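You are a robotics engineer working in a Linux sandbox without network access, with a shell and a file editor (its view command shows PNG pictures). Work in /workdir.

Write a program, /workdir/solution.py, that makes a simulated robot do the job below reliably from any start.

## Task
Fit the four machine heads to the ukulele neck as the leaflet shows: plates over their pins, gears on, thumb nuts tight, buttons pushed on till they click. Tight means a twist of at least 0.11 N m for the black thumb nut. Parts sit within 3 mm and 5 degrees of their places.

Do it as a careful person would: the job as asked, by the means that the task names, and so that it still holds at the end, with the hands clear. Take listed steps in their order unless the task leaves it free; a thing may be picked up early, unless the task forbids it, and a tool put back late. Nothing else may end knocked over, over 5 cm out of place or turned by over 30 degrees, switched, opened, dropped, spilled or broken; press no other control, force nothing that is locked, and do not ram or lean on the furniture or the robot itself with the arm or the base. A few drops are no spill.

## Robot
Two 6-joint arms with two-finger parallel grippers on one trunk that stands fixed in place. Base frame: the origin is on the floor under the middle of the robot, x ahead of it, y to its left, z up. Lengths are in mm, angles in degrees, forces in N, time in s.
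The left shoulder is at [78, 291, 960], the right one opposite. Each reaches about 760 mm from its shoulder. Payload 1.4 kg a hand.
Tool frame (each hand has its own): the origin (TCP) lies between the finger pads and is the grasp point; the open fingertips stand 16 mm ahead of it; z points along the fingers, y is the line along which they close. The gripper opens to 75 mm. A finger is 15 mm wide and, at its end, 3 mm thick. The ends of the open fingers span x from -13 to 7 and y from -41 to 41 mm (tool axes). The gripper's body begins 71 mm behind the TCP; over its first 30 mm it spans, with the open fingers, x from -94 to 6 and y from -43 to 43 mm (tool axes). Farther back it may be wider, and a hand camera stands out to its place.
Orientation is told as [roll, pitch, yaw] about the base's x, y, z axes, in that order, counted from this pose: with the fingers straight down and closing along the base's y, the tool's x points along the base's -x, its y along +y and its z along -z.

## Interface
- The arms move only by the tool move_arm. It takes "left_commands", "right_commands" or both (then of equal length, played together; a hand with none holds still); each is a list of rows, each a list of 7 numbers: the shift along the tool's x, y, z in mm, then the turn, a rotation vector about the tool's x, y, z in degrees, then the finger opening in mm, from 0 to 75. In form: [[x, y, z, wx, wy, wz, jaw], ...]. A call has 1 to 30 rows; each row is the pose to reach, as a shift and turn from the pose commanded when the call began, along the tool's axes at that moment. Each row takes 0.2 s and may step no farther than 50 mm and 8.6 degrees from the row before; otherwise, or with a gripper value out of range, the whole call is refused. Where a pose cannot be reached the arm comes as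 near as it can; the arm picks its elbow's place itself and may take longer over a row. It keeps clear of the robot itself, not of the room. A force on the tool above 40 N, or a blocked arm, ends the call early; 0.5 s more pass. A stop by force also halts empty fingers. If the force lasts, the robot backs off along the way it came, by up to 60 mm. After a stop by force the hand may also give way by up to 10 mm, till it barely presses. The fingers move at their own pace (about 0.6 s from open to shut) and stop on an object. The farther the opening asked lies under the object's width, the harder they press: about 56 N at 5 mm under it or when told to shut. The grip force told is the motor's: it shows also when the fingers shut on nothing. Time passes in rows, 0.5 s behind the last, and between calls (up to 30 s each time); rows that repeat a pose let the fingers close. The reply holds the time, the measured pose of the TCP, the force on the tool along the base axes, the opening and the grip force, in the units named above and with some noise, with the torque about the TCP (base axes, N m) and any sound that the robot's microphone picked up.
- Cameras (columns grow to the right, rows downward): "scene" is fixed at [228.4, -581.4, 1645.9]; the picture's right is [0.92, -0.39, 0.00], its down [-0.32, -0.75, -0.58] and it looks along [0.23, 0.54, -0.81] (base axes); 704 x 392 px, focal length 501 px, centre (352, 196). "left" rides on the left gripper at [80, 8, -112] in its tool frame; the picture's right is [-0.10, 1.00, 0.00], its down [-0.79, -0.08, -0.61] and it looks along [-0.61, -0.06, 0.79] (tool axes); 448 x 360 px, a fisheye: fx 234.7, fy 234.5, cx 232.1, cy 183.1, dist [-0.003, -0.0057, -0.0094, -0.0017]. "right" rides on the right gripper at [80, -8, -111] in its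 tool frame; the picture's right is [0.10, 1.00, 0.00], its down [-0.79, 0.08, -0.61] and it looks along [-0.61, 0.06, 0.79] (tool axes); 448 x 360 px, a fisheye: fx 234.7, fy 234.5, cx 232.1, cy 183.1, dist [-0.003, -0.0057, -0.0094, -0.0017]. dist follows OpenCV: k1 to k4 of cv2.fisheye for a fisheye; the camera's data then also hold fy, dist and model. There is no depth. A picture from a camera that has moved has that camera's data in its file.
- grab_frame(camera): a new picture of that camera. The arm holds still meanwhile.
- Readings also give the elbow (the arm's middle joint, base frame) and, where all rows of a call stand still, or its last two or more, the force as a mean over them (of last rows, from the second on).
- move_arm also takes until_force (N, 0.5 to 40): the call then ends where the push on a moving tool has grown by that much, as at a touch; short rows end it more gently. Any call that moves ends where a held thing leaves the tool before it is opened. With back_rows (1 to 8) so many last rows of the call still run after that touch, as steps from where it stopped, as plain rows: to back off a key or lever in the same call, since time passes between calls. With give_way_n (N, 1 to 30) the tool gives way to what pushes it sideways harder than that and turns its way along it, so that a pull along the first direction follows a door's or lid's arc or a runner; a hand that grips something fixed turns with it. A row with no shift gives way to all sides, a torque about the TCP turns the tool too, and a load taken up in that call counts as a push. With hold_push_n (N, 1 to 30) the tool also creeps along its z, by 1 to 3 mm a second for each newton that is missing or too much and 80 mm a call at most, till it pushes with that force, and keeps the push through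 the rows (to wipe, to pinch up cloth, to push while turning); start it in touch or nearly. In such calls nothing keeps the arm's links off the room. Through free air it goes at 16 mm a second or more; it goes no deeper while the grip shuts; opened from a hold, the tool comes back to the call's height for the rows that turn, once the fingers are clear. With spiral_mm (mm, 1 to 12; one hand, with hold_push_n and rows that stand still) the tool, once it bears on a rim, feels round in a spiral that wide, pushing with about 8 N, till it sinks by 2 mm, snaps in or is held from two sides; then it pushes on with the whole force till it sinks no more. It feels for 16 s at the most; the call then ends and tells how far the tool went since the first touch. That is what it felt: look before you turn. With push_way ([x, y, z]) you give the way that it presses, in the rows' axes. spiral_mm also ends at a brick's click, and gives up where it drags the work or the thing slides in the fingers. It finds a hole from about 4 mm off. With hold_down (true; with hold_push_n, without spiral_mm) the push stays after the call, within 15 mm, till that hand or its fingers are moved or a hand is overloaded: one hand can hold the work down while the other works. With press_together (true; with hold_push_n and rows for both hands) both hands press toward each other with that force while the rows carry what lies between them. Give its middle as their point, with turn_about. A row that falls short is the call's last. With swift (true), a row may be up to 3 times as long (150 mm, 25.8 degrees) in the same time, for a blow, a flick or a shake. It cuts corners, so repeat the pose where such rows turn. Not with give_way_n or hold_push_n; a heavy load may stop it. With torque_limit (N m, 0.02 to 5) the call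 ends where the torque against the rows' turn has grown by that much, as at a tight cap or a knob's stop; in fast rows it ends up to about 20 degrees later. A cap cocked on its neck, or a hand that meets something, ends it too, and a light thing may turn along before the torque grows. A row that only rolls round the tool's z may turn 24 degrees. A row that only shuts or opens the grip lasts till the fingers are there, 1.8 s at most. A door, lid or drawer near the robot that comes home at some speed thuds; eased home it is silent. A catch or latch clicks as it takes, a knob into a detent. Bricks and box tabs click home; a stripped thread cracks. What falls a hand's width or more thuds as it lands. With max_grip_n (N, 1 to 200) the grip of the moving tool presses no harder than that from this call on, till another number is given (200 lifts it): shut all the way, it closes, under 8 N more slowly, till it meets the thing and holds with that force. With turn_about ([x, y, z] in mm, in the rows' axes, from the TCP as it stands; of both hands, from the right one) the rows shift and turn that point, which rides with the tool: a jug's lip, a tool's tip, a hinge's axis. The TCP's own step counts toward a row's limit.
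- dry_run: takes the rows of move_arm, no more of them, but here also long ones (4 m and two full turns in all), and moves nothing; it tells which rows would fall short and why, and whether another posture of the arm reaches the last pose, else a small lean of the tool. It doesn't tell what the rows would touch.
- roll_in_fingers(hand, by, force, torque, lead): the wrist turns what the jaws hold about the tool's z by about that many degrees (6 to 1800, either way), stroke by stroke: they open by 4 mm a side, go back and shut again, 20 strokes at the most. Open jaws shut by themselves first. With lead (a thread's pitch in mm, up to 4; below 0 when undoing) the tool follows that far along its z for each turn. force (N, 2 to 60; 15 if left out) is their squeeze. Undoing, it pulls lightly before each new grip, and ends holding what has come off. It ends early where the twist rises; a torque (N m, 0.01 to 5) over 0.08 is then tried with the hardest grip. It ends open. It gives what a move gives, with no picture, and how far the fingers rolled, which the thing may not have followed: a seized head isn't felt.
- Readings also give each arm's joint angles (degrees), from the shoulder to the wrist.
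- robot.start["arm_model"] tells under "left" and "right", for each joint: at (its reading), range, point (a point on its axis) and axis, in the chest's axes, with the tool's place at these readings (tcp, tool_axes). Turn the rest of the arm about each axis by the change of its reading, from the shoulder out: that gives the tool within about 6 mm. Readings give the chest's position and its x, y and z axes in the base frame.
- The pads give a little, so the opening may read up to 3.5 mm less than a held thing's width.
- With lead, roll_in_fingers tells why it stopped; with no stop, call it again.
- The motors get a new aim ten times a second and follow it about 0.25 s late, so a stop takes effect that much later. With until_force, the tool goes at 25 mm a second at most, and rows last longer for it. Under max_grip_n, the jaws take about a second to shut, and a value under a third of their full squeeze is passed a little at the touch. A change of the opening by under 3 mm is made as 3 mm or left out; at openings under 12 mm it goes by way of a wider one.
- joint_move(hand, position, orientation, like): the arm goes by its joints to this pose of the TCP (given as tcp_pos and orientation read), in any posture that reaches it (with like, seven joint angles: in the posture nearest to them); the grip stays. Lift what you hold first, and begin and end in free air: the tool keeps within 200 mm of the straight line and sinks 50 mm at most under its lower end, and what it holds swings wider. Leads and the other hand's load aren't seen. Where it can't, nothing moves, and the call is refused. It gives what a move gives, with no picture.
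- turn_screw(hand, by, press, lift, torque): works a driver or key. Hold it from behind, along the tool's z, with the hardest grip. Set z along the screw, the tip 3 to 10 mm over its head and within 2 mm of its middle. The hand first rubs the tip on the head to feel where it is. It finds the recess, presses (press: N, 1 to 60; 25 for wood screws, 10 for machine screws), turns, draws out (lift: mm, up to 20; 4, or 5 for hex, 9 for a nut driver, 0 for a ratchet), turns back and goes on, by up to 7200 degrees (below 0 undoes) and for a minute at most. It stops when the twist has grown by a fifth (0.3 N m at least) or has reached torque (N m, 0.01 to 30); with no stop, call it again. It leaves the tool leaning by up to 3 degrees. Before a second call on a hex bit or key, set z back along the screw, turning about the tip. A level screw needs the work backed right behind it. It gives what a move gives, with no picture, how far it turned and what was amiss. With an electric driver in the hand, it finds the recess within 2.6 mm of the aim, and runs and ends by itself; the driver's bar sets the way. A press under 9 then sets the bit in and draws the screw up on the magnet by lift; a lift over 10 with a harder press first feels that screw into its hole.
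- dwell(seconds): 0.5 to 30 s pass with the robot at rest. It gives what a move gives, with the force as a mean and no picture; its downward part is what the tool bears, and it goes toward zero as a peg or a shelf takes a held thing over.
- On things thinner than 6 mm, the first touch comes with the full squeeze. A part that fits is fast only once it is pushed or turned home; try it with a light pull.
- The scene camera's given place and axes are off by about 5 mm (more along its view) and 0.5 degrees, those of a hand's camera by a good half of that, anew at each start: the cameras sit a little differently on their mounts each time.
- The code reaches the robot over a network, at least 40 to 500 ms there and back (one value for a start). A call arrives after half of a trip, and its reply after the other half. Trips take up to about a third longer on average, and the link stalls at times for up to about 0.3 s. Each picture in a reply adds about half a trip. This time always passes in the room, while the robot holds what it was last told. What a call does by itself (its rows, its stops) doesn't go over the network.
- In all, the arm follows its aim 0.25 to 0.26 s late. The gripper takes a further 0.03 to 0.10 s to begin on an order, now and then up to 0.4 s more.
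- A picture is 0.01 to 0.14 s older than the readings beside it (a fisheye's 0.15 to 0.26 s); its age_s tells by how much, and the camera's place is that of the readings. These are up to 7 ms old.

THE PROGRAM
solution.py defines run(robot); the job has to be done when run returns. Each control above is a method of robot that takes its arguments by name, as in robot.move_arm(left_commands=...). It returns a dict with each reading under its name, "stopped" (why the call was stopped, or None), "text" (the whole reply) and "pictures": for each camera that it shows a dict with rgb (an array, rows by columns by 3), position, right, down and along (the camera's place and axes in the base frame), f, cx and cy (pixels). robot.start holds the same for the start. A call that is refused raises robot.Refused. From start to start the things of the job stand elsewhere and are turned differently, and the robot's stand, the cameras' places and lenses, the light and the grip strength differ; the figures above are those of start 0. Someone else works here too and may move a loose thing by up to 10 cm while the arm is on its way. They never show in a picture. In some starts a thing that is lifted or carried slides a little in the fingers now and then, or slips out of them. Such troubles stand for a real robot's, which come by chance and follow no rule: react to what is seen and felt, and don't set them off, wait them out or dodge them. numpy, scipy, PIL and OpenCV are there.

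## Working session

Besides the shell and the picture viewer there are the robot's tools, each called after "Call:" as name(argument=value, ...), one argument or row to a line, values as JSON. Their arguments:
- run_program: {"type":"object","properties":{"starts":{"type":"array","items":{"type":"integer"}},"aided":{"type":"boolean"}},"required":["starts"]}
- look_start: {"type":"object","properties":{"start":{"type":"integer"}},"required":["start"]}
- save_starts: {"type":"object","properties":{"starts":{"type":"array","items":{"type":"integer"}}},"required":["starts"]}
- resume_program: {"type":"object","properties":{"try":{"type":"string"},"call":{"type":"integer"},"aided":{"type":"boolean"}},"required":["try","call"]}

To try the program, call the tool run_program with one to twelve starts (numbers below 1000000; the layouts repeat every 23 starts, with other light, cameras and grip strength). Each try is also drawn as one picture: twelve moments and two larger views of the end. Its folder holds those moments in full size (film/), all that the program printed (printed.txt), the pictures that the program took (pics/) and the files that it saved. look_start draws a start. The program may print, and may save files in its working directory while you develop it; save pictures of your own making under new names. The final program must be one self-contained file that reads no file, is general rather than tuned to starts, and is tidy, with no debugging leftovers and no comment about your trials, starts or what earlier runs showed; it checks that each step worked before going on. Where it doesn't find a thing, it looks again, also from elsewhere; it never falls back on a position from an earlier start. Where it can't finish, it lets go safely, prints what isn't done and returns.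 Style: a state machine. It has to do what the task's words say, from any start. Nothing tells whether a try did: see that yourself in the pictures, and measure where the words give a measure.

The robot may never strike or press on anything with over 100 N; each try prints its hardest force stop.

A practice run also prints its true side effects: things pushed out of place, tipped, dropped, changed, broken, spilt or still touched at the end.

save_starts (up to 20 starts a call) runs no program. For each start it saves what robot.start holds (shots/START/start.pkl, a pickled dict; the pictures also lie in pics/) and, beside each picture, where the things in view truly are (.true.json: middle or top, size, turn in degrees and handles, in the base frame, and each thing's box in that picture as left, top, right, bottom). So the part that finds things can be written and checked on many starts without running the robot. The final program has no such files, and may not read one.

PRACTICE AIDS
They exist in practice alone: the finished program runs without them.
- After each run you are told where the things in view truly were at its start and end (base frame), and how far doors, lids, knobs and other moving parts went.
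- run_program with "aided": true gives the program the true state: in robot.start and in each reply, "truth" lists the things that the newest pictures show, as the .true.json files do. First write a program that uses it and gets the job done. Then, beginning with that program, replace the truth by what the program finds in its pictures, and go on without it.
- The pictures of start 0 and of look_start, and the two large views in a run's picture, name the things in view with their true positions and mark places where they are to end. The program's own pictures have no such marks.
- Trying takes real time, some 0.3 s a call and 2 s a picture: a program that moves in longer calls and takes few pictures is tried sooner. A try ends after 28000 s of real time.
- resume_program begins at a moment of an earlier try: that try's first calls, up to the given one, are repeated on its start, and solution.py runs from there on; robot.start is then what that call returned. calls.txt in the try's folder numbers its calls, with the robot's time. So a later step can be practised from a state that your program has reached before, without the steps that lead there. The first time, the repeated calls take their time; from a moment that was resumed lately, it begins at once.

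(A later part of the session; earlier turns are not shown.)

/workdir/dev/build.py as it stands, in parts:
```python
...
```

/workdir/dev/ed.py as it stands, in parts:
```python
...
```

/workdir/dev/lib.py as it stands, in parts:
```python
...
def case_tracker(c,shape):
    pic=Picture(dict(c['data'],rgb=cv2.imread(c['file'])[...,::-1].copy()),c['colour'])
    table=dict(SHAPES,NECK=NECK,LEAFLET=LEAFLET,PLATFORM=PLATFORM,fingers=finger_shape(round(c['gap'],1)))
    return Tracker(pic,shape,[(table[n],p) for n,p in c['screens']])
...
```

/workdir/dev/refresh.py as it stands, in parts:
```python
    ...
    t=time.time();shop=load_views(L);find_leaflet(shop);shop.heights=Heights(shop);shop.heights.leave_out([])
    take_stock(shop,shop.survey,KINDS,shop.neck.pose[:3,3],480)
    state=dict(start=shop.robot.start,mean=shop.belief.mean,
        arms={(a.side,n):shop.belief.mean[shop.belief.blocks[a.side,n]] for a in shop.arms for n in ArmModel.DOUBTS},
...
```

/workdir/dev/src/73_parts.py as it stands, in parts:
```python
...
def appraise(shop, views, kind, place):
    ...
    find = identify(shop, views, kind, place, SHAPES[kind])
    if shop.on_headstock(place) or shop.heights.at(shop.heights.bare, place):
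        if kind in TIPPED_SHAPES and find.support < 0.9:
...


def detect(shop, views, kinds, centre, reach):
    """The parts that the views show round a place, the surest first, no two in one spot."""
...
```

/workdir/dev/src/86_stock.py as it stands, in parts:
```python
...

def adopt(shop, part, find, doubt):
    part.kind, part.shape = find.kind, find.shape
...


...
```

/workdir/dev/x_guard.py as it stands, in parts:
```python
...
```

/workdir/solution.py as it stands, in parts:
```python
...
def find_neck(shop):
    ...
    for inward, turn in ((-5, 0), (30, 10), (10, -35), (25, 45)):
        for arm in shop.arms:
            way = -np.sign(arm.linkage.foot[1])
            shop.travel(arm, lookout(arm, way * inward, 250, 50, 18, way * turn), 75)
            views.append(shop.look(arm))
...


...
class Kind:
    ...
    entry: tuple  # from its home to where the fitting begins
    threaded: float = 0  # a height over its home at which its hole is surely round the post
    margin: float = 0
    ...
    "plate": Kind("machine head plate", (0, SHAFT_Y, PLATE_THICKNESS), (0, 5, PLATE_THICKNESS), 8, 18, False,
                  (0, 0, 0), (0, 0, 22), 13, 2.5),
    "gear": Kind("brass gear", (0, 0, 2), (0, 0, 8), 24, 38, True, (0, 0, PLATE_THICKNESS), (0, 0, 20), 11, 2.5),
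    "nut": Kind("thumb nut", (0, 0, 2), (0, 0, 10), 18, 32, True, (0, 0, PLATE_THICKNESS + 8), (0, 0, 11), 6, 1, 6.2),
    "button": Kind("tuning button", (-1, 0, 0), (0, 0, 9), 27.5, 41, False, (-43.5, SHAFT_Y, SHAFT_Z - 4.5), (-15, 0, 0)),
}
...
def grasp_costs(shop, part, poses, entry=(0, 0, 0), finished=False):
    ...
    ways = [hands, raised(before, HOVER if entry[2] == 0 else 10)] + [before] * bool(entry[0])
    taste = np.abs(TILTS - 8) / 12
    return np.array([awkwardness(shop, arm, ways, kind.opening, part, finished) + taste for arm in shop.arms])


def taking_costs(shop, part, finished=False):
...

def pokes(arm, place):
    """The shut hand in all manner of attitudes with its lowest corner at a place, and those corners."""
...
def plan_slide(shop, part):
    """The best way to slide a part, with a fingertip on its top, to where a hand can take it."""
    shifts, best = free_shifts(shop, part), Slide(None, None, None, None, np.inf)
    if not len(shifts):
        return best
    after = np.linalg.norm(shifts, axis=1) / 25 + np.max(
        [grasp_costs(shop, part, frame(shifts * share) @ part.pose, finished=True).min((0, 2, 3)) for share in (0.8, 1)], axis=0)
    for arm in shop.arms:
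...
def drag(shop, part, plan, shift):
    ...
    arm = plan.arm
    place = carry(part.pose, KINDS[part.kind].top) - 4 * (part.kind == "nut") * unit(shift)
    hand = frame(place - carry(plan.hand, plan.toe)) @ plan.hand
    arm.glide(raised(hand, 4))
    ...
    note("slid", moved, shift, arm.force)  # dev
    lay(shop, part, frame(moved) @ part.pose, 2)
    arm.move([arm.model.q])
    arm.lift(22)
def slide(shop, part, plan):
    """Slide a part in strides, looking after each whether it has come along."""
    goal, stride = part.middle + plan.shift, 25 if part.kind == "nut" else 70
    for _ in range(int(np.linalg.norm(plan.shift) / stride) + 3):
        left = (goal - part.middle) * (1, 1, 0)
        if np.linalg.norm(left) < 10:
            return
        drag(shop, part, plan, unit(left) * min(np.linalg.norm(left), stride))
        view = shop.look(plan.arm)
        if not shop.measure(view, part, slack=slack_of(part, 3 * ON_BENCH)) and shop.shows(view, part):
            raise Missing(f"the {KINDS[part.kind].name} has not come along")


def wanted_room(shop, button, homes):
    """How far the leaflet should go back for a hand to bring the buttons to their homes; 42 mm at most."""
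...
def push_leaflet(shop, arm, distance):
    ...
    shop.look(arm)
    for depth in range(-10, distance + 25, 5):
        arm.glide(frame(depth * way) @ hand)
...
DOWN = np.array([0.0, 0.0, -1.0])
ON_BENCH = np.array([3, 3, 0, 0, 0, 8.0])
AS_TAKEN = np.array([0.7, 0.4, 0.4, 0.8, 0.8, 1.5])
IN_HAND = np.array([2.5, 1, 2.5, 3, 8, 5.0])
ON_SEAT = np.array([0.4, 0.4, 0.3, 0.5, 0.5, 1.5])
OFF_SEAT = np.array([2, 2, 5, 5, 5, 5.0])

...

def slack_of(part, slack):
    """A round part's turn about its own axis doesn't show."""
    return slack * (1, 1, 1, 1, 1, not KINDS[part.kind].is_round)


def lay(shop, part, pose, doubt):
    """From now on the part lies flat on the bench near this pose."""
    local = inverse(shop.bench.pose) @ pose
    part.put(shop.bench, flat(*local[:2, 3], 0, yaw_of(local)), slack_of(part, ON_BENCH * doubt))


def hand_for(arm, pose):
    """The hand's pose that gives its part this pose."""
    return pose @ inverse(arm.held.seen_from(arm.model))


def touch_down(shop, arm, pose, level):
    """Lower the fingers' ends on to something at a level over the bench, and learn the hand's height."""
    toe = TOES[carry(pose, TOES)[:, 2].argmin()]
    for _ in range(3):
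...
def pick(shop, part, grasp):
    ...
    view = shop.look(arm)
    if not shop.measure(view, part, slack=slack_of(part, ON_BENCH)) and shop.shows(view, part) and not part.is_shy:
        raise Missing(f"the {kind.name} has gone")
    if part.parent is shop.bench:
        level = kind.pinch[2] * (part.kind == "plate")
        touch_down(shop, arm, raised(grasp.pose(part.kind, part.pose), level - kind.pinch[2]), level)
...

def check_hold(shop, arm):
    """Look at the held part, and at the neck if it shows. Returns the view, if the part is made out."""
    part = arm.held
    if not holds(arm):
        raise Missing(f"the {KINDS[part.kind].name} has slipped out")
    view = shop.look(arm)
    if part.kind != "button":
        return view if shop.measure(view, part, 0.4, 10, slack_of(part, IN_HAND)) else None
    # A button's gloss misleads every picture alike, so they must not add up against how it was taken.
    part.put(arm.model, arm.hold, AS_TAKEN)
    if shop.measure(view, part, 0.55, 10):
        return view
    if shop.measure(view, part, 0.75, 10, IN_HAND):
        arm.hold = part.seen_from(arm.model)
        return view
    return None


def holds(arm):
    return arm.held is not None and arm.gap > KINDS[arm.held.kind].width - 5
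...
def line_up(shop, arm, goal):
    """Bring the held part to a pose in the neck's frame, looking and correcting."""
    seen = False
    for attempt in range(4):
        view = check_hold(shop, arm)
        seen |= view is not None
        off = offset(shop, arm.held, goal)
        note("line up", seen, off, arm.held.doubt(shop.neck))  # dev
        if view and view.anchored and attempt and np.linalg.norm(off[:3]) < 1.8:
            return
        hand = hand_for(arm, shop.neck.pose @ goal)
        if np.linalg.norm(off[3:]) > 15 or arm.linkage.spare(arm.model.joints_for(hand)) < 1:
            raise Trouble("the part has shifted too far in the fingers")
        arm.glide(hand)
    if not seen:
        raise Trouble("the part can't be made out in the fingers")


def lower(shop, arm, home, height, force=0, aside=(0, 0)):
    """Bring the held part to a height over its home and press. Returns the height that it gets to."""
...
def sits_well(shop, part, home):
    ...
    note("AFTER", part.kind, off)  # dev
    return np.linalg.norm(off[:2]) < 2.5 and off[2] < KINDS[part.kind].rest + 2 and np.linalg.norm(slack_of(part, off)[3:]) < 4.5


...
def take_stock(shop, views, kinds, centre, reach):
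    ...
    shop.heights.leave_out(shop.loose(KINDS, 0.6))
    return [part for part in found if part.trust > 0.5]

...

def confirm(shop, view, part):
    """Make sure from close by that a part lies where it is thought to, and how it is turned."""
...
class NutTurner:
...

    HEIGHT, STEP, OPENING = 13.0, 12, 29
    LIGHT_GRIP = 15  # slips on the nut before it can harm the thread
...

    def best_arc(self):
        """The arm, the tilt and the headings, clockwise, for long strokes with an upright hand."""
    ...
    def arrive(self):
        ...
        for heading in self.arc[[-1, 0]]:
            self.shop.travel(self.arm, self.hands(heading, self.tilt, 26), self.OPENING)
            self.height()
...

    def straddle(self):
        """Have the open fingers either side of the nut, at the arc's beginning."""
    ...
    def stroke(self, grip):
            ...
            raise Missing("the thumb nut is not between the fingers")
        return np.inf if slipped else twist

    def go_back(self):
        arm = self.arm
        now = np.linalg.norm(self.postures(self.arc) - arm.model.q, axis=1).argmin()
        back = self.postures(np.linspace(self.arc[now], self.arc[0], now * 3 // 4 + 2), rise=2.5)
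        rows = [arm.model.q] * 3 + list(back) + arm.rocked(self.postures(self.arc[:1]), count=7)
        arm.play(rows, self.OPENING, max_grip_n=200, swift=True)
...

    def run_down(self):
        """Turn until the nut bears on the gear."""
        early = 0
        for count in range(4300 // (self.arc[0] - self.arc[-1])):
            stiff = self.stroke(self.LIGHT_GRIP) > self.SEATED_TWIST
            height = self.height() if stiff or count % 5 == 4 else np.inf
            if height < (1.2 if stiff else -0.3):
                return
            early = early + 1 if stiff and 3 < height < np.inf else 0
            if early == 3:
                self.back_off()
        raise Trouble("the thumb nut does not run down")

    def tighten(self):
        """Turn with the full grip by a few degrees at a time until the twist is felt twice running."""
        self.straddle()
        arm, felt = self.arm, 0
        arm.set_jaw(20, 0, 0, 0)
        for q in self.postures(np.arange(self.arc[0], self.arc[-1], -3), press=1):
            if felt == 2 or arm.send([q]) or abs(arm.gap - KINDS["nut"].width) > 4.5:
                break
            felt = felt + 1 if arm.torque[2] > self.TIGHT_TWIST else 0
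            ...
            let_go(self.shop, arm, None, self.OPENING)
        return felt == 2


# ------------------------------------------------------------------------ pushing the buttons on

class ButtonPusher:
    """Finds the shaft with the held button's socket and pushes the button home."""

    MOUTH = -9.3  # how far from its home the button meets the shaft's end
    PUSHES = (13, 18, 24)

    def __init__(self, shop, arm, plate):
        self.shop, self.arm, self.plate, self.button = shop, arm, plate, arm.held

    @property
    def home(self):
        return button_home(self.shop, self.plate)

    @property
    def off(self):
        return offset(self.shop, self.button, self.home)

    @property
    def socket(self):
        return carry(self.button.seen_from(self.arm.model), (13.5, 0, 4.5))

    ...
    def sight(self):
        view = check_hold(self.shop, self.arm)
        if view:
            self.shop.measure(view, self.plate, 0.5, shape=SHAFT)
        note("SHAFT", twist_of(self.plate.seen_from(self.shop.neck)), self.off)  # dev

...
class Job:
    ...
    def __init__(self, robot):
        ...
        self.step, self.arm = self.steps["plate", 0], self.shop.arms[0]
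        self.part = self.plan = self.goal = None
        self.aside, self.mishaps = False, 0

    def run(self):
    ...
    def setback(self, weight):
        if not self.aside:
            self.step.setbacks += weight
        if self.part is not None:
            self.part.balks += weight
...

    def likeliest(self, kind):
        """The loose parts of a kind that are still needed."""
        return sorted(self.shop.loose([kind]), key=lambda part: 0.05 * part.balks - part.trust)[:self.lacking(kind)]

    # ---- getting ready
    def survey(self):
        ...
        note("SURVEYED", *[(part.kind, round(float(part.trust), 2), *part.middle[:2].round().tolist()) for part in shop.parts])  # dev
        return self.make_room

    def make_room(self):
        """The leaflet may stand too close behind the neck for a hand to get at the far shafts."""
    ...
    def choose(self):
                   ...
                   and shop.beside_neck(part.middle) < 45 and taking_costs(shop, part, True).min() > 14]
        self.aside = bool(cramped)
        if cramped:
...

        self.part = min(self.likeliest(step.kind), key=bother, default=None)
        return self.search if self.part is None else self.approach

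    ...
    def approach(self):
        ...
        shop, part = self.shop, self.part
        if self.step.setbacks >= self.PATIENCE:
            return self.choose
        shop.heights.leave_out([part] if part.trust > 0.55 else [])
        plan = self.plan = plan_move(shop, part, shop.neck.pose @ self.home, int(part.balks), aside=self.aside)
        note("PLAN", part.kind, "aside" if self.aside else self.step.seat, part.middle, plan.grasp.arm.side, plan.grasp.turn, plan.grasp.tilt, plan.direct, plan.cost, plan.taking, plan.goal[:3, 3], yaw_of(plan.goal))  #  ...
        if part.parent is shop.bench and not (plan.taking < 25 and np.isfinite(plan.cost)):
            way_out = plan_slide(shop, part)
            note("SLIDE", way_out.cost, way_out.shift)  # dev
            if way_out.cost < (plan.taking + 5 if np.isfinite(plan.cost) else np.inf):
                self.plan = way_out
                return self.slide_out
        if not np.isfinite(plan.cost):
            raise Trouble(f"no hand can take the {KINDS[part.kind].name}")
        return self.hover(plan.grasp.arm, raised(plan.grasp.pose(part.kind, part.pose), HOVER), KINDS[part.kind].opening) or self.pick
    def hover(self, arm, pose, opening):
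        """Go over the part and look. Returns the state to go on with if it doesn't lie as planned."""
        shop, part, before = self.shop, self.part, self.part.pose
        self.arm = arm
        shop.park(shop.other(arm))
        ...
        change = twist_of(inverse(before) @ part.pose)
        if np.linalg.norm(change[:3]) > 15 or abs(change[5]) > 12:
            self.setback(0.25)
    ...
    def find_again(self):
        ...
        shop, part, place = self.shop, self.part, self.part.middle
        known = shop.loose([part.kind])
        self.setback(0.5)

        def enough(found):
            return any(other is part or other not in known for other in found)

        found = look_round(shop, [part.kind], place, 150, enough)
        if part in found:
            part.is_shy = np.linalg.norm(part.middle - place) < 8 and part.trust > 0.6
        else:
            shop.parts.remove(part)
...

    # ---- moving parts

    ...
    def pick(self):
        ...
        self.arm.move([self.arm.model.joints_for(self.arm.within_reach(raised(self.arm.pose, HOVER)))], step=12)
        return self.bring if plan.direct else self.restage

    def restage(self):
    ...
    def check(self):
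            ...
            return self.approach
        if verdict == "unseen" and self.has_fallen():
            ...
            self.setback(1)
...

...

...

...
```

```bash
cd /workdir && cat dev/mock.py; cat dev/cases.py dev/w.py
```

```text
"state machine on a kinematic fake robot with stubbed vision: catches slips of the pen and planning dead ends"
import lib,sys,random
from lib import *
L=int(sys.argv[1]);P=float(sys.argv[2]) if len(sys.argv)>2 else 0;verbose=len(sys.argv)>3
rnd=random.Random(L)
shop=load_shop(L);real=[p for k in KINDS for p in sorted(shop.loose([k]),key=lambda p:-p.trust)[:4]]
class Fake:
    class Refused(Exception): pass
    def __init__(s): s.start=shop.robot.start;s.r={k:v for k,v in s.start.items() if k!='pictures'};s.r['stopped']=None;s.rows=0;s.pose={a:read_pose(s.start,a) for a in SIDES};s.strokes=0
    def move_arm(s,**k):
        side='left' if 'left_commands' in k else 'right';rows=np.array(k[side+'_commands']);s.rows+=len(rows)+4
        s.pose[side]=p=s.pose[side]@twisted(rows[-1,:6]);r=dict(s.r)
        r[side+'_tcp_pos']=p[:3,3];r[side+'_orientation']=Rotation.from_matrix((p@spin(1,-180))[:3,:3]).as_euler('xyz',degrees=True)
        r[side+'_finger_gap']=max(rows[-1,6],KINDS[job.part.kind].width-1.5) if job.part is not None and STATE not in('slide_out','make_room') else rows[-1,6]
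        r[side+'_wrist_torque']=[0,0,.3];r['heard']='snap';r[side+'_force']=[0,0,2.];r['stopped']='force' if rnd.random()<P/25 else None
        if r['stopped'] and rnd.random()<.3: r[side+'_finger_gap']=0
        s.r=r;return r
robot=Fake();shop.robot=robot
for a in shop.arms: a.robot=robot
job=Job.__new__(Job);lib.Shop=lambda r:shop;Job.__init__(job,robot)
STATE=''
def note(*a):
    global STATE
    if a[0]=='STATE': STATE=a[1]
    if a[0]=='PLAN': print(f'{a[1]}{a[2]}',a[3][:2].round().astype(int),f'{a[4][0]}{a[6]:.0f}{"" if a[7] else "via"}:{a[8]:.0f}/{a[9]:.0f}',end=' | ' if not verbose else '\n',flush=True)
    elif a[0] in('SLIDE','LEAFLET'): print(a[0],*[np.round(x) if x is not None else x for x in a[1:]],end=' | ')
    elif verbose and a[0]=='STATE': print(' >',a[1])
lib.note=note
class V: anchored=True
lib.survey=lambda s:None;lib.take_stock=lambda *a:[]
type(shop).look=lambda s,arm:V()
type(shop).measure=lambda s,*a,**k:rnd.random()>P
type(shop).shows=lambda s,*a:True
type(shop).note_touch=lambda *a:None
lib.confirm=lambda s,v,p:rnd.random()>P
def look_round(s,kinds,c,reach,enough):
    found=[p for p in s.loose(kinds,.5)];enough(found);return found
lib.look_round=look_round
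NutTurner.height=lambda s:0
ButtonPusher.is_captive=(lambda f:lambda s:f(s) or True)(ButtonPusher.is_captive)
Arm.strain=lambda s,*a:np.zeros(6)
t=time.time();print('LAYOUT',L);job.run();print(f'sim {robot.rows*.2:.0f} cpu {time.time()-t:.0f}')
"SOL=RUN python3 dev/cases.py  -> out/cases/RUN.pkl with every sighting of the run, replayed with its own program"
from replay import *
name=os.environ['SOL'];out=[];names={id(NECK):'NECK',id(LEAFLET):'LEAFLET',id(PLATFORM):'PLATFORM',**{id(v):k for k,v in SHAPES.items()}}
r=Replay(name);lib.note=lambda *a:None
look=Shop.look;take=Shop.take_in;cur={}
def mylook(s,arm):
    cur.update(arm=arm,colour=s.bench_colours[arm.side],gap=arm.gap);return look(s,arm)
def mytake(s,tracker,thing,support,count,slack,function):
    e,sl=s.belief.linearise(function);cur.update(expected=e,cov=sl@s.belief.cov@sl.T,slack=slack,thing=thing,shop=s);return take(s,tracker,thing,support,count,slack,function)
def tr(tag,*a):
    if tag!='sight' or cur['thing'] is None: return
    nm,t,g,off,cov,sur,good=a;s=cur['shop'];th=cur['thing'];arm=cur['arm']
    out.append(dict(run=name,call=r.n,kind=th.kind,shifted='*' in nm,good=good,support=g.support,pose=g.pose,expected=cur['expected'],cov=cur['cov'],slack=cur['slack'],
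      where='bench' if th.parent is s.bench else 'neck' if th.parent is s.neck else 'hand',file=r.files[r.k-1],data=r.log[r.n-1][2]['pictures'][arm.side],colour=cur['colour'],gap=cur['gap'],
      screens=[(names.get(id(sh),'fingers'),inverse(p)) for sh,p in t.screens],shaft=t.shape is SHAFT,truth=r.log[r.n-1][2].get('truth'),side=arm.side,q=arm.model.q,hand=arm.pose,camera=arm.model.camera_poses(s.belief.mean,arm.model.q),neck=s.neck.pose,held=arm.held and arm.held.kind,hold=arm.hold))
Shop.look=mylook;Shop.take_in=mytake;lib.trace=tr
try: lib.run(r)
except End as e: print('replay',e,r.n,len(r.log))
os.makedirs('out/cases',exist_ok=True);pickle.dump(out,open(f'out/cases/{name}.pkl','wb'));print(name,len(out))
"python3 dev/w.py RUN:call:kind[:half][:e] ... draws the sighting (or with e the expected pose)"
from lib import *
ims=[]
for a in sys.argv[1:]:
    run,call,kind,*rest=a.split(':');half=int(rest[0]) if rest and rest[0] else None
    cs=[c for c in cases('*'+run) if (c['kind']==kind or kind=='shaft' and c['shaft'])]
    c=min(cs,key=lambda c:abs(c['call']-int(call)))
    shape=SHAFT if c['shaft'] else NECK if kind=='neck' else (LYING_SHAPES if c['where']=='bench' else LIFTED_SHAPES).get(kind,SHAPES.get(kind))
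    t=case_tracker(c,shape)
    ims.append(label(show(t,c['expected' if 'e' in rest else 'pose'],380,half,'n' not in rest),f"{run} {c['call']} {kind} {c['where']} {c['support']:.2f}"))
sheet(ims,4)
```

```bash
cd /workdir && cat > dev/e2.py <<'EOF'
from ed import *
# ---- 85
sub('85','''ON_BENCH = np.array([3, 3, 0, 0, 0, 8.0])
''','''ON_BENCH = np.array([3, 3, 0, 0, 0, 8.0])
ON_HEADSTOCK = np.array([3, 3, 2, 6, 6, 8.0])
''','''IN_HAND = np.array([2.5, 1, 2.5, 3, 8, 5.0])
''','''IN_HAND = {"plate": np.array([2.5, 1, 2.5, 5, 8, 5]), "gear": np.array([2.5, 1, 2.5, 3, 8, 0]),
           "nut": np.array([2.5, 1, 2.5, 1, 2.5, 0]), "button": np.array([2.5, 1, 2.5, 3, 8, 5])}
''','''OFF_SEAT = ''','''ON_PIN = np.array([0.5, 0.5, 0.2, 0.2, 0.2, 2.5])
OFF_SEAT = ''')
cut('85','def slack_of(','def hand_for(','''def slack_of(part, slack):
    """An upright round part's turn about its own axis doesn't show."""
    return slack * (1, 1, 1, 1, 1, part.is_tipped or not KINDS[part.kind].is_round)


def lying_doubt(shop, part):
    return slack_of(part, ON_BENCH if shop.on_bench(part) else ON_HEADSTOCK)


def lay(shop, part, pose, doubt):
    """From now on the part lies near this pose: flat on the bench, or as it has fallen on the headstock."""
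    part.parent, part.local = shop.bench, inverse(shop.bench.pose) @ pose
    if not shop.on_headstock(carry(pose, part.shape.middle)):
        part.local = flat(*part.local[:2, 3], 0, yaw_of(part.local))
    shop.belief.reset(part, np.zeros(6))
    shop.belief.loosen(part, doubt * lying_doubt(shop, part))


''')
sub('85','''    if not shop.measure(view, part, slack=slack_of(part, ON_BENCH)) and shop.shows(view, part) and not part.is_shy:
        raise Missing(f"the {kind.name} has gone")
    if part.parent is shop.bench:
''','''    seen = shop.measure(view, part, slack=lying_doubt(shop, part)) or shop.measure(view, part, 0.25)
    if not seen and shop.shows(view, part) and not part.is_shy:
        raise Missing(f"the {kind.name} has gone")
    if shop.on_bench(part):
''')
cut('85','def check_hold(','def holds(','''def check_hold(shop, arm):
    """Look at the held part, and at the neck if it shows. Returns the view."""
    part = arm.held
    if not holds(arm):
        raise Missing(f"the {KINDS[part.kind].name} has slipped out")
    view = shop.look(arm)
    if part.kind == "button":
        # A button's gloss misleads every picture alike, so they must not add up against how it was taken.
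        part.put(arm.model, arm.hold, AS_TAKEN)
        if not shop.measure(view, part, 0.55, 10) and shop.measure(view, part, 0.75, 10, IN_HAND[part.kind]):
            arm.hold = part.seen_from(arm.model)
    else:
        shop.measure(view, part, 0.4, 10, IN_HAND[part.kind])
    return view


''')
cut('85','    seen = False\n    for attempt in range(4):','def lower(','''    for attempt in range(4):
        view = check_hold(shop, arm)
        off = offset(shop, arm.held, goal)
        note("line up", off)  # dev
        if view.anchored and attempt and np.linalg.norm(off[:3]) < 1.8:
            return
        hand = hand_for(arm, shop.neck.pose @ goal)
        if np.linalg.norm(off[3:]) > 15 or arm.linkage.spare(arm.model.joints_for(hand)) < 1:
            raise Trouble("the part has shifted too far in the fingers")
        arm.glide(hand)


''')
sub('85','''    return np.linalg.norm(off[:2]) < 2.5 and off[2] < KINDS[part.kind].rest + 2 and np.linalg.norm(slack_of(part, off)[3:]) < 4.5
''','''    errors = np.linalg.norm(off[:2]), off[2] - KINDS[part.kind].rest, np.linalg.norm(slack_of(part, off)[3:])
    return np.less(errors, KINDS[part.kind].leeway).all()
''')
# ---- 80
sub('80','''    threaded: float = 0 ''','''    leeway: tuple  # how far aside, high and turned it may seem when it sits well
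    threaded: float = 0 ''',
'(0, 0, 0), (0, 0, 22), 13, 2.5),','(0, 0, 0), (0, 0, 22), (2.5, 2, 4.5), 13, 2.5),',
'''True, (0, 0, PLATE_THICKNESS), (0, 0, 20), 11, 2.5),''','''True,
                 (0, 0, PLATE_THICKNESS), (0, 0, 20), (2.5, 4.5, 6), 11, 2.5),''',
'''True, (0, 0, PLATE_THICKNESS + 8), (0, 0, 11), 6, 1, 6.2),''','''True,
                (0, 0, PLATE_THICKNESS + 8), (0, 0, 11), (2.5, 2, 6), 6, 1, 6.2),''',
'''False, (-43.5, SHAFT_Y, SHAFT_Z - 4.5), (-15, 0, 0)),''','''False,
                   (-43.5, SHAFT_Y, SHAFT_Z - 4.5), (-15, 0, 0), (5, 4, 12)),''',
'''    taste = np.abs(TILTS - 8) / 12
''','''    taste = np.abs(TILTS - 8) / 12
    if shop.on_headstock(poses[:, :3, 3]).any():
        taste = taste + 2.5 * sum(shop.crowding(hands, gap, part) for gap in (kind.width, kind.opening - 3))
''')
# ---- 82
sub('82','''def pokes(''','''def top_of(part):
    return carry(part.pose, (0, 0, part.shape.corners[:, 2].max()) if part.is_tipped else KINDS[part.kind].top)


def pokes(''','''    """The best way to slide a part, with a fingertip on its top, to where a hand can take it."""
    shifts, best = free_shifts(shop, part), Slide(None, None, None, None, np.inf)
''','''    """The best way to slide a part, with a fingertip on its top, to where a hand can take it.

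    One that lies on its side is drawn along its axis, which topples it."""
    shifts = np.outer((15, -15), part.pose[:3, 0]) if part.is_tipped else free_shifts(shop, part)
    best = Slide(None, None, None, None, np.inf)
''','''    for arm in shop.arms:
        hands, toes = pokes(arm, carry(part.pose, KINDS[part.kind].top))
''','''    after = np.minimum(after, 30 if part.is_tipped else np.inf)
    for arm in shop.arms:
        hands, toes = pokes(arm, top_of(part))
''','''    place = carry(part.pose, KINDS[part.kind].top) - 4 * (part.kind == "nut") * unit(shift)
''','''    place = top_of(part) - 5 * (part.shape is SHAPES["nut"]) * unit(shift)
''','''    lay(shop, part, frame(moved) @ part.pose, 2)
''','''    part.shape = SHAPES[part.kind]
    lay(shop, part, frame(moved) @ part.pose, 2)
''','''    goal, stride = part.middle + plan.shift, 25 if part.kind == "nut" else 70
''','''    goal, stride, shape = part.middle + plan.shift, 25 if part.kind == "nut" else 70, part.shape
''','''        if np.linalg.norm(left) < 10:
''','''        if np.linalg.norm(left) < 10 or part.shape is not shape:
''','''        if not shop.measure(view, part, slack=slack_of(part, 3 * ON_BENCH)) and shop.shows(view, part):
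''','''        if shop.shows(view, part) and not confirm(shop, view, part, 3):
''')
cut('82','def wanted_room(','    for depth in range(-10','''def wanted_room(shop, button, homes, most):
    """How far the leaflet should go back for a hand to bring the buttons to their homes."""
    local, costs = shop.leaflet.local, []
    for distance in np.unique(np.clip((0, 20, 32, 42), 0, max(most, 0))):
        shop.leaflet.local = local @ flat(distance, 0)
        cost = grasp_costs(shop, button, homes, KINDS["button"].entry).min((0, 2, 3)).max()
        costs.append((min(cost, 60) + 6 * (distance > 0) + distance / 10, distance))
    shop.leaflet.local = local
    return min(costs)[1]


def plan_push(shop, distance):
    """The arm and its pose with the shut fingers on the leaflet, as squarely on its middle as may be."""
    options, way = grid(span(40, 20), (70, 100, 130), span(60, 15), (25, 38, 50)), shop.leaflet.pose[:3, 0]
    places = carry(shop.leaflet.pose @ spin(1, 30), np.c_[np.zeros(len(options)), options[:, :2]])
    hands = hand_pose(places, bearing(way) + options[:, 2], options[:, 3])
    costs = []
    for arm in shop.arms:
        q = arm.model.joints_for(frame(np.outer((-25, distance + 25), way))[:, None] @ hands)
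        spare, room = arm.linkage.spare(q).min(0), shop.clearance(arm, q[0], 0)
        taste = (np.abs(options - (0, 100, 0, 38)) / (10, 30, 20, 12)).sum(1)
        costs.append(np.where((spare > 3) & (room > 15), taste + 20 / np.clip(spare, 3, 25), np.inf))
    if not np.isfinite(np.min(costs)):
        raise Trouble("no hand gets at the leaflet")
    side, option = np.unravel_index(np.argmin(costs), np.shape(costs))
    note("PUSH AT", side, options[option], distance)  # dev
    return shop.arms[side], hands[option]


def push_leaflet(shop, arm, hand, distance):
    """Push the leaflet back a little."""
    leaflet = shop.leaflet
    place, way = carry(hand, TIP), leaflet.pose[:3, 0]
    before = frame(-20 * way - 15 * DOWN) @ hand
    shop.park(shop.other(arm))
    shop.travel(arm, before, 0)
    shop.look(arm)
''')
sub('82','for depth in range(-10, distance + 25, 5):','for depth in np.arange(-10, distance + 25, 5):')
# ---- 86
sub('86','return [part for part in found if part.trust > 0.5]','return [part for part in found if part.trust > LIKELY]',
'def adopt(','''LIKELY = 0.55  # the trust above which a find is taken for a part


def adopt(''')
# ---- 88
cut('88','        view = check_hold(self.shop, self.arm)','        note("SHAFT"','''        self.shop.measure(check_hold(self.shop, self.arm), self.plate)
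''')
# ---- 87
cut('87','    HEIGHT, STEP, OPENING','    def best_arc','''    STEP, OPENING, PITCH = 12, 27, 1.0
    LIGHT_GRIP = 24  # slips on the nut before it can harm the thread
    SEATED_TWIST, TIGHT_TWIST = 0.11, 0.25  # as read, with the wrist's friction in them

    def __init__(self, shop, nut, plate, seat):
        self.shop, self.nut, self.plate, self.seat = shop, nut, plate, seat
        self.turned = self.pauses = 0
        self.arm, self.tilt, self.arc = self.best_arc()
        note("ARC", self.arm.side, self.tilt, self.arc[[0, -1]])  # dev

    @property
    def height(self):
        """How high over its home the nut is."""
        return self.nut.seen_from(self.shop.neck)[2, 3] - KINDS["nut"].home[2]

    @property
    def skew(self):
        """How far from its place the plate would carry its button."""
        return np.linalg.norm(button_home(self.shop, self.plate)[:3, 3] - carry(self.seat, KINDS["button"].home))

    def hands(self, headings, tilt, rise=0):
        level = 14 + 0.6 * np.clip(self.height, 0, 5) + rise
        return grip_pose(carry(self.shop.neck.pose @ self.seat, (0, 0, level)), headings, tilt)

''')
cut('87','            self.shop.travel(self.arm, self.hands(heading, self.tilt, 26)','    def straddle','''            self.shop.travel(self.arm, self.hands(heading, self.tilt, 24), self.OPENING)
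            self.sight()

    def sight(self):
        """Measure the nut, and the plate, which has some play on its pin until the nut holds it."""
        view = self.shop.look(self.arm)
        self.shop.measure(view, self.nut, 0.4, slack=np.array([0, 0, 3, 0, 0, 0]))
        self.plate.put(self.shop.neck, self.seat, ON_PIN)
        self.shop.measure(view, self.plate)
        note("HEIGHT", self.height, self.turned, "skew", self.skew, offset(self.shop, self.plate, self.seat))  # dev

''')
sub('87','rise=2.5)','rise=4)','''        return np.inf if slipped else twist
''','''        return np.inf if slipped else twist

    def reckon(self, angle):
        """The nut has turned by about this angle and gone down its thread with it."""
        self.nut.local = raised(self.nut.local, -self.PITCH * angle / 360)
        self.shop.belief.loosen(self.nut, [0, 0, 0.4, 0, 0, 0])
''')
cut('87','    def run_down(self):','    def tighten(self):','''    def run_down(self):
        """Turn until the nut bears on the gear. False if the plate has to be set straight before that."""
        sweep, early = self.arc[0] - self.arc[-1], 0
        while self.turned < 4500:
            if self.height < 2.2 and self.skew > 2 and self.pauses < 2:
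                self.pauses += 1
                return False
            stiff = self.stroke(self.LIGHT_GRIP) > self.SEATED_TWIST
            self.turned += sweep
            self.reckon(0 if stiff else sweep)
            if stiff or self.turned // sweep % 2 == 0:
                self.sight()
            if self.height < (1.5 if stiff or self.turned > 3200 else -1.2):
                return True
            early = early + 1 if stiff and self.height > 3 else 0
            if early == 3:
                self.back_off()
        raise Trouble("the thumb nut does not run down")

''')
sub('87','''        return felt == 2
''','''        return felt == 2


def plan_straightening(shop, seat):
    """The arm and its pose with the fingers round the place where a plate's shaft should be."""
    pose = shop.neck.pose @ seat
    hands = grip_pose(carry(pose, (SHAFT_END + 6.5, SHAFT_Y, SHAFT_Z - 4)), yaw_of(pose) + np.array([[0], [180]]), TILTS)
    costs = np.array([awkwardness(shop, arm, [hands, raised(hands, HOVER)], KINDS["plate"].opening) for arm in shop.arms])
    side, turn, tilt = np.unravel_index((costs + np.abs(TILTS - 8) / 12).argmin(), costs.shape)
    return shop.arms[side] if np.isfinite(costs.min()) else None, hands[turn, tilt]


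def straighten(shop, arm, hand):
    """Pinch a shaft, which turns its plate square."""
    local, opening = inverse(shop.neck.pose) @ hand, KINDS["plate"].opening
    shop.park(shop.other(arm))
    shop.travel(arm, raised(hand, 25), opening)
    for _ in range(2):
        shop.look(arm)
        arm.glide(shop.neck.pose @ local)
    note("straighten off", twist_of(inverse(shop.neck.pose @ local) @ arm.pose))  # dev
    arm.set_jaw(8, 0, 0, 0)
    note("shaft gap", arm.gap)  # dev
    let_go(shop, arm, None, opening)
''')
# ---- 90
sub('90','''        self.part = self.plan = self.goal = None
        self.aside, self.mishaps = False, 0
''','''        self.part = self.plan = self.goal = self.turner = self.leaflet_place = None
        self.aside, self.mishaps, self.pushes_left = False, 0, 3
''','''        if not self.aside:
            self.step.setbacks += weight
''','''        if not self.aside:
            self.step.setbacks += weight
''','''    def likeliest(self, kind):
        """The loose parts of a kind that are still needed."""
        return sorted(self.shop.loose([kind]), key=lambda part: 0.05 * part.balks - part.trust)[:self.lacking(kind)]
''','''    def likeliest(self, kind, trust=LIKELY):
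        """The loose parts of a kind that are still needed."""
        return sorted(self.shop.loose([kind], trust), key=lambda part: 0.05 * part.balks - part.trust)[:self.lacking(kind)]

    def is_in_the_way(self, part):
        """A part that has fallen on the headstock is, and one that the shafts will shut in."""
        shop = self.shop
        if not shop.on_bench(part):
            return part.balks < 6
        return not shop.fitted and part.balks < 2 and shop.beside_neck(part.middle) < 45 and taking_costs(shop, part, True).min() > 14
''')
cut('90','        return self.make_room\n\n    def make_room','        self.aside = bool(cramped)','''        shop.heights, self.leaflet_place = Heights(shop), shop.leaflet.middle
        return self.choose

    def make_room(self):
        """The leaflet may stand too close behind the neck for a hand to get at the far shafts. It may go back by 42 mm."""
        shop = self.shop
        homes = shop.neck.pose @ np.array(SEATS[2:]) @ frame(KINDS["button"].home)
        most = 42 - np.linalg.norm(shop.leaflet.middle - self.leaflet_place)
        distance = sum(wanted_room(shop, button, homes, most) for button in self.likeliest("button")[:1])
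        self.pushes_left = self.pushes_left - 1 if distance else 0
        if distance:
            self.arm, hand = plan_push(shop, distance)
            push_leaflet(shop, self.arm, hand, distance)
        return self.choose

    def choose(self):
        """Take up the next step, once what is in the way has been moved aside."""
        shop, self.mishaps = self.shop, 0
        if self.pushes_left:
            return self.make_room
        cramped = [part for kind in KINDS for part in self.likeliest(kind) if self.is_in_the_way(part)]
''')
sub('90','''        self.part = min(self.likeliest(step.kind), key=bother, default=None)
''','''        self.part = min(self.likeliest(step.kind, LIKELY if step.setbacks < 3 else 0.4), key=bother, default=None)
''','''        if self.step.setbacks >= self.PATIENCE:
            return self.choose
        shop.heights.leave_out([part] if part.trust > 0.55 else [])
''','''        if self.step.setbacks >= self.PATIENCE and not self.aside:
            return self.choose
        shop.heights.leave_out([part] if part.trust > LIKELY else [])
''','''        if part.parent is shop.bench and not (plan.taking < 25 and np.isfinite(plan.cost)):
''','''        taking = plan.taking if np.isfinite(plan.cost) and not part.is_tipped else np.inf
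        if taking > 25 and (shop.on_bench(part) or part.is_tipped):
''','''            if way_out.cost < (plan.taking + 5 if np.isfinite(plan.cost) else np.inf):
''','''            if way_out.cost < taking + 5:
''','''        if not np.isfinite(plan.cost):
            raise''','''        if not np.isfinite(taking):
            raise''','''        shop, part, before = self.shop, self.part, self.part.pose
''','''        shop, part, before, shape = self.shop, self.part, self.part.pose, self.part.shape
''','''abs(change[5]) > 12:''','''abs(change[5]) > 12 or part.shape is not shape:''',
'''        return self.bring if plan.direct else self.restage
''','''        check_hold(shop, self.arm)
        return self.bring if plan.direct else self.restage
''','''        if part.kind == "nut":
            return self.tighten
''','''        if part.kind == "nut":
            self.turner = NutTurner(shop, part, self.steps["plate", self.step.seat].part, SEATS[self.step.seat])
            return self.run_down
''')
cut('90','        known = shop.loose([part.kind])\n        self.setback(0.5)','    # ---- moving parts','''        self.setback(0.5)
        shop.parts.remove(part)
        self.part = None
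        for other in newly_found(shop, part.kind, place):
            other.balks = part.balks
            other.is_shy = np.linalg.norm(other.middle - place) < 8 and other.trust > 0.6
        return self.choose

''')
cut('90','    def has_fallen(self):','    # ---- troubles and the end','''    def run_down(self):
        self.arm = self.turner.arm
        self.turner.arrive()
        return self.tighten if self.turner.run_down() else self.straighten

    def straighten(self):
        """The plate has turned on its pin: set it square while the nut is still loose."""
        arm, hand = plan_straightening(self.shop, SEATS[self.step.seat])
        if arm is not None:
            self.arm = arm
            straighten(self.shop, arm, hand)
        return self.run_down

    def tighten(self):
        if not any(self.turner.tighten() for _ in range(3)):
            raise Trouble("the thumb nut does not get tight")
        self.turner.sight()
        self.step.done = True
        return self.choose

''')
sub('90','''        if verdict == "unseen" and self.has_fallen():
            print(f"check: the {KINDS[part.kind].name} has come off")
''','''        if verdict == "unseen" and any(other.trust > 0.65 for other in newly_found(shop, part.kind, part.middle)):
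            print(f"check: the {KINDS[part.kind].name} has come off")
''')
sub('86','''def confirm(''','''def newly_found(shop, kind, place):
    """Look round a place for parts of a kind that were not known."""
    known = shop.loose([kind])

    def new(found):
        return [part for part in found if part not in known]

    return new(look_round(shop, [kind], place, 150, new))


def confirm(''')
EOF
cd dev && python3 e2.py && cd .. && python3 dev/build.py final && python3 -m pyflakes solution.py 2>&1 | head; python3 -c "import solution" ; cp bak/src_028post/../../runs/028_start25/solution.py /dev/null; python3 dev/build.py dev/x_guard.py
```

```text
python3.13: No module named pyflakes
```

```bash
cd /workdir && python3 - <<'EOF'
import re
def s(p,*a):
    t=open(p).read()
    for x,y in zip(a[::2],a[1::2]):
        assert x in t,(p,x);t=t.replace(x,y)
    open(p,'w').write(t)
s('dev/refresh.py',"shop.neck.pose[:3,3],480)\n","shop.neck.pose[:3,3],480);shop.heights=Heights(shop)\n")
s('dev/mock.py',"lambda s,v,p:","lambda s,v,p,d=1:","NutTurner.height=lambda s:0","""def sight(s):
    s.nut.local=s.seat@frame((0,0,10+max(6-s.turned/360,0)));s.plate.put(shop.neck,s.seat@spin(2,3*(s.pauses==0)),ON_PIN)
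NutTurner.sight=sight
lib.Heights=lambda s:s.heights""","[0,0,.3]","[0,0,.3 if STATE=='tighten' or job.turner and job.turner.turned>2200 else 0]","('SLIDE','LEAFLET')","('SLIDE','LEAFLET','PUSH AT')","    elif verbose and","    elif a[0]=='shaft gap': print('S',end=' ')\n    elif verbose and")
s('dev/cases.py',"colour=s.bench_colours[arm.side],gap=arm.gap);return look(s,arm)","gap=arm.gap);return look(s,arm)","colour=cur['colour']","colour=t.picture.bench_colour","shaft=t.shape is SHAFT,","shaft=False,tipped=th.is_tipped,")
s('dev/w.py',"shape=SHAFT if c['shaft'] else NECK if kind=='neck' else (LYING_SHAPES if c['where']=='bench' else LIFTED_SHAPES)","shape=NECK if kind=='neck' else (TIPPED_SHAPES if c.get('tipped') else LYING_SHAPES if c['where']=='bench' else SEATED_SHAPES if c['where']=='neck' else LIFTED_SHAPES)")
s('dev/lib.py',"copy()),c['colour'])\n    table","copy()),c['colour'],0)\n    table")
EOF
cp -r out/shops out/shops_old; time (seq 0 22 | xargs -P2 -n1 python3 dev/refresh.py | tr '\n' ';'); python3 dev/t1.py
```

```text
Still running in the background as job /tmp/bash_jobs.1000/ffcfe071cfb1 (pid 8584).
```

```bash
cat /tmp/bash_jobs.1000/ffcfe071cfb1/stdout /tmp/bash_jobs.1000/ffcfe071cfb1/stderr
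```

```text
0 67;1 68;3 65;2 73;4 64;5 67;6 68;7 65;8 62;9 64;10 65;11 65;12 63;13 61;14 51;15 63;16 63;17 66;18 59;19 66;20 68;21 67;22 71;0 15 neck [540.  17. 785.] 1 min {'plate': 0.73, 'gear': 0.83, 'nut': 0.9, 'button': 1.0} MISS [('brass gear', [596.0, -118.0], [])] EXTRA []
1 16 neck [562. -38. 783.] 1 min {'plate': 0.74, 'gear': 0.81, 'nut': 0.98, 'button': 0.97} MISS [('yaw', 'button', -113)] EXTRA []
2 16 neck [ 438. -109.  791.] -3 min {'plate': 0.81, 'gear': 0.59, 'nut': 0.8, 'button': 0.99} MISS [] EXTRA []
3 16 neck [485.   4. 792.] -1 min {'plate': 0.74, 'gear': 0.66, 'nut': 0.93, 'button': 1.0} MISS [('yaw', 'button', -113)] EXTRA []
4 16 neck [445.   9. 785.] 0 min {'plate': 0.74, 'gear': 0.49, 'nut': 0.81, 'button': 0.97} MISS [('yaw', 'button', -117)] EXTRA []
5 15 neck [540. -41. 782.] 0 min {'plate': 0.79, 'gear': 0.67, 'nut': 0.89, 'button': 1.0} MISS [] EXTRA [('nut', 1.0, [609, -59]), ('button', 0.58, [831, 108])]
6 16 neck [440. -87. 793.] 0 min {'plate': 0.72, 'gear': 0.86, 'nut': 0.87, 'button': 1.0} MISS [] EXTRA [('button', 0.62, [40, -80])]
7 16 neck [498.   7. 784.] 0 min {'plate': 0.68, 'gear': 0.92, 'nut': 1.0, 'button': 0.98} MISS [] EXTRA []
8 15 neck [441. -49. 783.] -1 min {'plate': 0.77, 'gear': 0.85, 'nut': 0.58, 'button': 1.0} MISS [] EXTRA [('nut', 0.97, [649, 144]), ('nut', 0.57, [300, 283]), ('button', 0.56, [728, -397])]
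9 16 neck [537. -57. 784.] -2 min {'plate': 0.7, 'gear': 0.81, 'nut': 0.87, 'button': 0.99} MISS [] EXTRA []
10 16 neck [503.  11. 783.] 0 min {'plate': 0.77, 'gear': 0.79, 'nut': 0.99, 'button': 0.97} MISS [('yaw', 'button', -110)] EXTRA []
11 16 neck [544.  10. 784.] 0 min {'plate': 0.7, 'gear': 0.78, 'nut': 0.93, 'button': 0.99} MISS [] EXTRA []
12 15 neck [483. -40. 784.] 0 min {'plate': 0.74, 'gear': 0.91, 'nut': 0.79, 'button': 1.0} MISS [] EXTRA [('nut', 0.94, [539, -72])]
13 15 neck [448.   9. 788.] 0 min {'plate': 0.74, 'gear': 0.76, 'nut': 1.0, 'button': 1.0} MISS [] EXTRA [('nut', 0.88, [510, -50])]
14 16 neck [ 425. -347.  790.] -46 min {'plate': 0.62, 'gear': 0.85, 'nut': 0.84, 'button': 0.95} MISS [('yaw', 'button', -113)] EXTRA []
15 16 neck [538. -56. 786.] -2 min {'plate': 0.79, 'gear': 0.8, 'nut': 0.79, 'button': 0.99} MISS [('yaw', 'button', 114)] EXTRA []
16 15 neck [448. -41. 784.] 0 min {'plate': 0.8, 'gear': 0.55, 'nut': 0.9, 'button': 1.0} MISS [] EXTRA [('gear', 0.95, [668, 147]), ('button', 0.69, [741, -343]), ('nut', 0.62, [305, 291])]
17 16 neck [553. -50. 783.] -1 min {'plate': 0.79, 'gear': 0.71, 'nut': 0.96, 'button': 1.0} MISS [('yaw', 'button', -121)] EXTRA []
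18 16 neck [479. 292. 787.] 45 min {'plate': 0.71, 'gear': 0.8, 'nut': 0.9, 'button': 1.0} MISS [] EXTRA [('nut', 0.62, [203, 662])]
19 16 neck [442. -93. 787.] 0 min {'plate': 0.8, 'gear': 0.72, 'nut': 0.63, 'button': 1.0} MISS [] EXTRA [('button', 0.69, [24, -85])]
20 16 neck [534. -46. 792.] 0 min {'plate': 0.69, 'gear': 0.71, 'nut': 0.85, 'button': 0.96} MISS [('yaw', 'button', -140)] EXTRA []
21 15 neck [539. -42. 787.] 0 min {'plate': 0.78, 'gear': 0.75, 'nut': 0.83, 'button': 1.0} MISS [] EXTRA [('gear', 0.83, [588, -121]), ('button', 0.69, [833, 114]), ('button', 0.55, [499, 234])]
22 16 neck [558. -60. 787.] -2 min {'plate': 0.73, 'gear': 0.87, 'nut': 0.95, 'button': 1.0} MISS [] EXTRA [('button', 0.6, [527, 215])]

real	12m53.615s
user	23m21.957s
sys	0m58.813s
```

```bash
cd /workdir && python3 - <<'EOF'
import sys;sys.path.insert(0,'dev')
from ed import *
cut('73','    if shop.on_headstock(place) or shop.heights.at(shop.heights.bare, place):','def detect(','''    if kind in TIPPED_SHAPES and find.support < 0.9 and (shop.on_headstock(place) or shop.heights.at(shop.heights.bare, place)):
        tipped = identify(shop, views, kind, place, TIPPED_SHAPES[kind])
        if tipped.snugness > find.snugness + 0.08 and tipped.support > 0.6:
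            find = tipped
    if kind == "nut" and identify(shop, views, kind, place, TALL_CAP).snugness > find.snugness:
        find.support *= 0.33
    return find


''')
EOF
cat > dev/t2.py <<'EOF'
from lib import *
ims=[]
for L,x,y in [(8,300,283),(16,305,291),(18,203,662),(16,741,-343),(21,833,114),(21,499,234),(19,24,-85),(22,527,215)]:
    shop=load_views(L);p=np.array([x,y,shop.bench.pose[2,3]+5])
    vs=sorted((v for v in shop.survey if v.colours(p[None])[1][0]),key=lambda v:np.linalg.norm(v.camera[:3,3]-p));v=vs[0]
    uv=v.picture.project(carry(inverse(v.camera),p[None]))
    rgb=(255*(v.picture.light/255)**(1/2.2)).round().astype(np.uint8)
    ims.append(label(overlay(rgb,uv,300,None,45),f'{L} {x} {y}'))
sheet(ims,4)
EOF
python3 dev/t2.py
```

```text
(no output)
```

View /workdir/out/m.png

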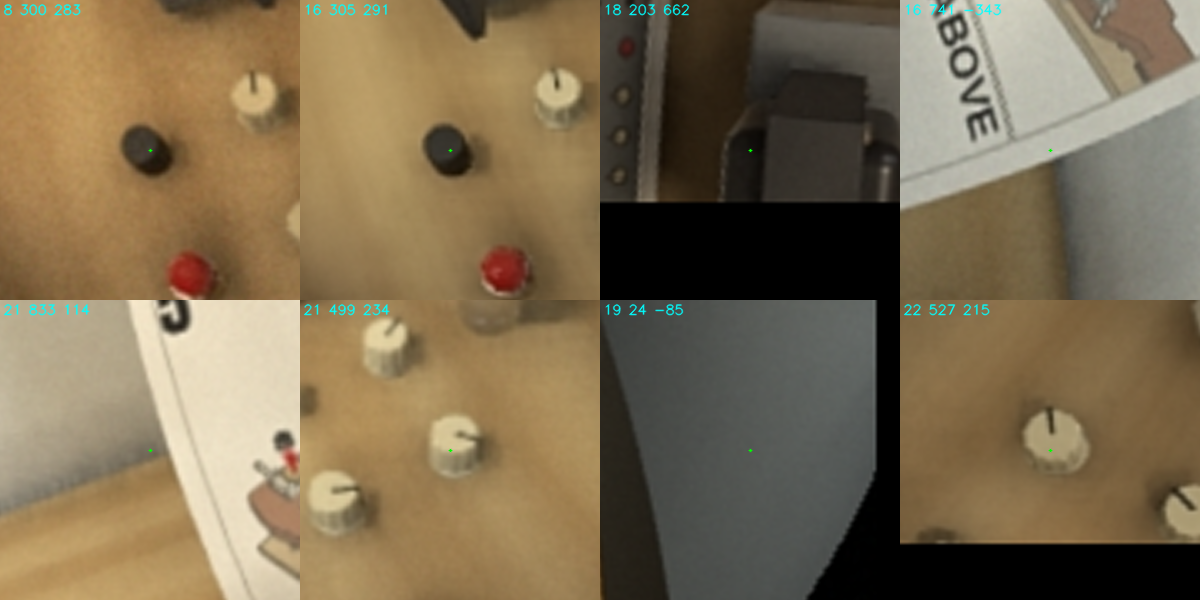

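```bash
cd /workdir && mkdir -p out/mock && time (seq 0 22 | xargs -P2 -I{} sh -c 'python3 dev/mock.py {} > out/mock/{}.txt 2>&1'); for i in $(seq 0 22); do echo "L$i $(grep -o 'SLIDE\|PUSH AT\|via\|S ' out/mock/$i.txt | sort | uniq -c | tr -s ' \n' ' ') $(grep -o 'All four.*\|Not done.*\|sim .*\|Error.*' out/mock/$i.txt | tr '\n' ' ') $(grep -o '[a-z_]*: [a-zA-Z ]*$' out/mock/$i.txt | sort | uniq -c | head -3 | tr -s ' \n' ' ')"; done
```

```text
L0  3 S 4 via  Not done: brass gear 4, thumb nut 4, tuning button 4 sim 1586 cpu 18   3 search: no brass gear is to be seen 
L1  4 S 5 via  All four machine heads are fitted. sim 2125 cpu 25  
L2  4 S 2 SLIDE 6 via  All four machine heads are fitted. sim 2088 cpu 42  
L3  1 PUSH AT 4 S 4 via  All four machine heads are fitted. sim 1964 cpu 24  
L4  4 S 4 via  All four machine heads are fitted. sim 1920 cpu 22   1 search: no brass gear is to be seen 
L5  4 S 2 SLIDE 5 via  All four machine heads are fitted. sim 2174 cpu 29  
L6  4 S 4 via  All four machine heads are fitted. sim 1969 cpu 23  
L7  1 PUSH AT 4 S 1 SLIDE 4 via  All four machine heads are fitted. sim 1972 cpu 22  
L8  1 PUSH AT 4 S 3 SLIDE 5 via  All four machine heads are fitted. sim 2139 cpu 36  
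L9  4 S 1 SLIDE 5 via  All four machine heads are fitted. sim 2037 cpu 27  
L10  4 S 1 SLIDE 3 via  All four machine heads are fitted. sim 1932 cpu 23  
L11  4 S 4 via  All four machine heads are fitted. sim 2013 cpu 18  
L12  4 S 1 SLIDE 5 via  All four machine heads are fitted. sim 2073 cpu 25  
L13  4 S 6 via  All four machine heads are fitted. sim 1993 cpu 21  
L14  1 PUSH AT 4 S 5 SLIDE 3 via  All four machine heads are fitted. sim 2058 cpu 31  
L15  4 S 1 SLIDE 4 via  All four machine heads are fitted. sim 2018 cpu 20  
L16  4 S 3 via  All four machine heads are fitted. sim 1927 cpu 17  
L17  4 S 3 via  All four machine heads are fitted. sim 1969 cpu 15  
L18  1 PUSH AT 4 S 5 via  All four machine heads are fitted. sim 2041 cpu 19  
L19  4 S 5 via  All four machine heads are fitted. sim 2014 cpu 21  
L20  4 S 3 SLIDE 4 via  All four machine heads are fitted. sim 2114 cpu 28  
L21  4 S 1 SLIDE 6 via  All four machine heads are fitted. sim 2101 cpu 23  
L22  4 S 4 via  All four machine heads are fitted. sim 2000 cpu 17  
real	4m44.565s
user	9m2.088s
sys	0m6.903s
```

```bash
cd /workdir && cat > dev/x_skew.py <<'EOF'
_skew=NutTurner.skew.fget
NutTurner.skew=property(lambda s:max(_skew(s),3*(s.pauses==0 and (s.seat is SEATS[1] or s.seat is SEATS[2]))))
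EOF
python3 dev/build.py dev/x_guard.py dev/x_skew.py && cp -r dev/src bak/src_029
```

```text
(no output)
```

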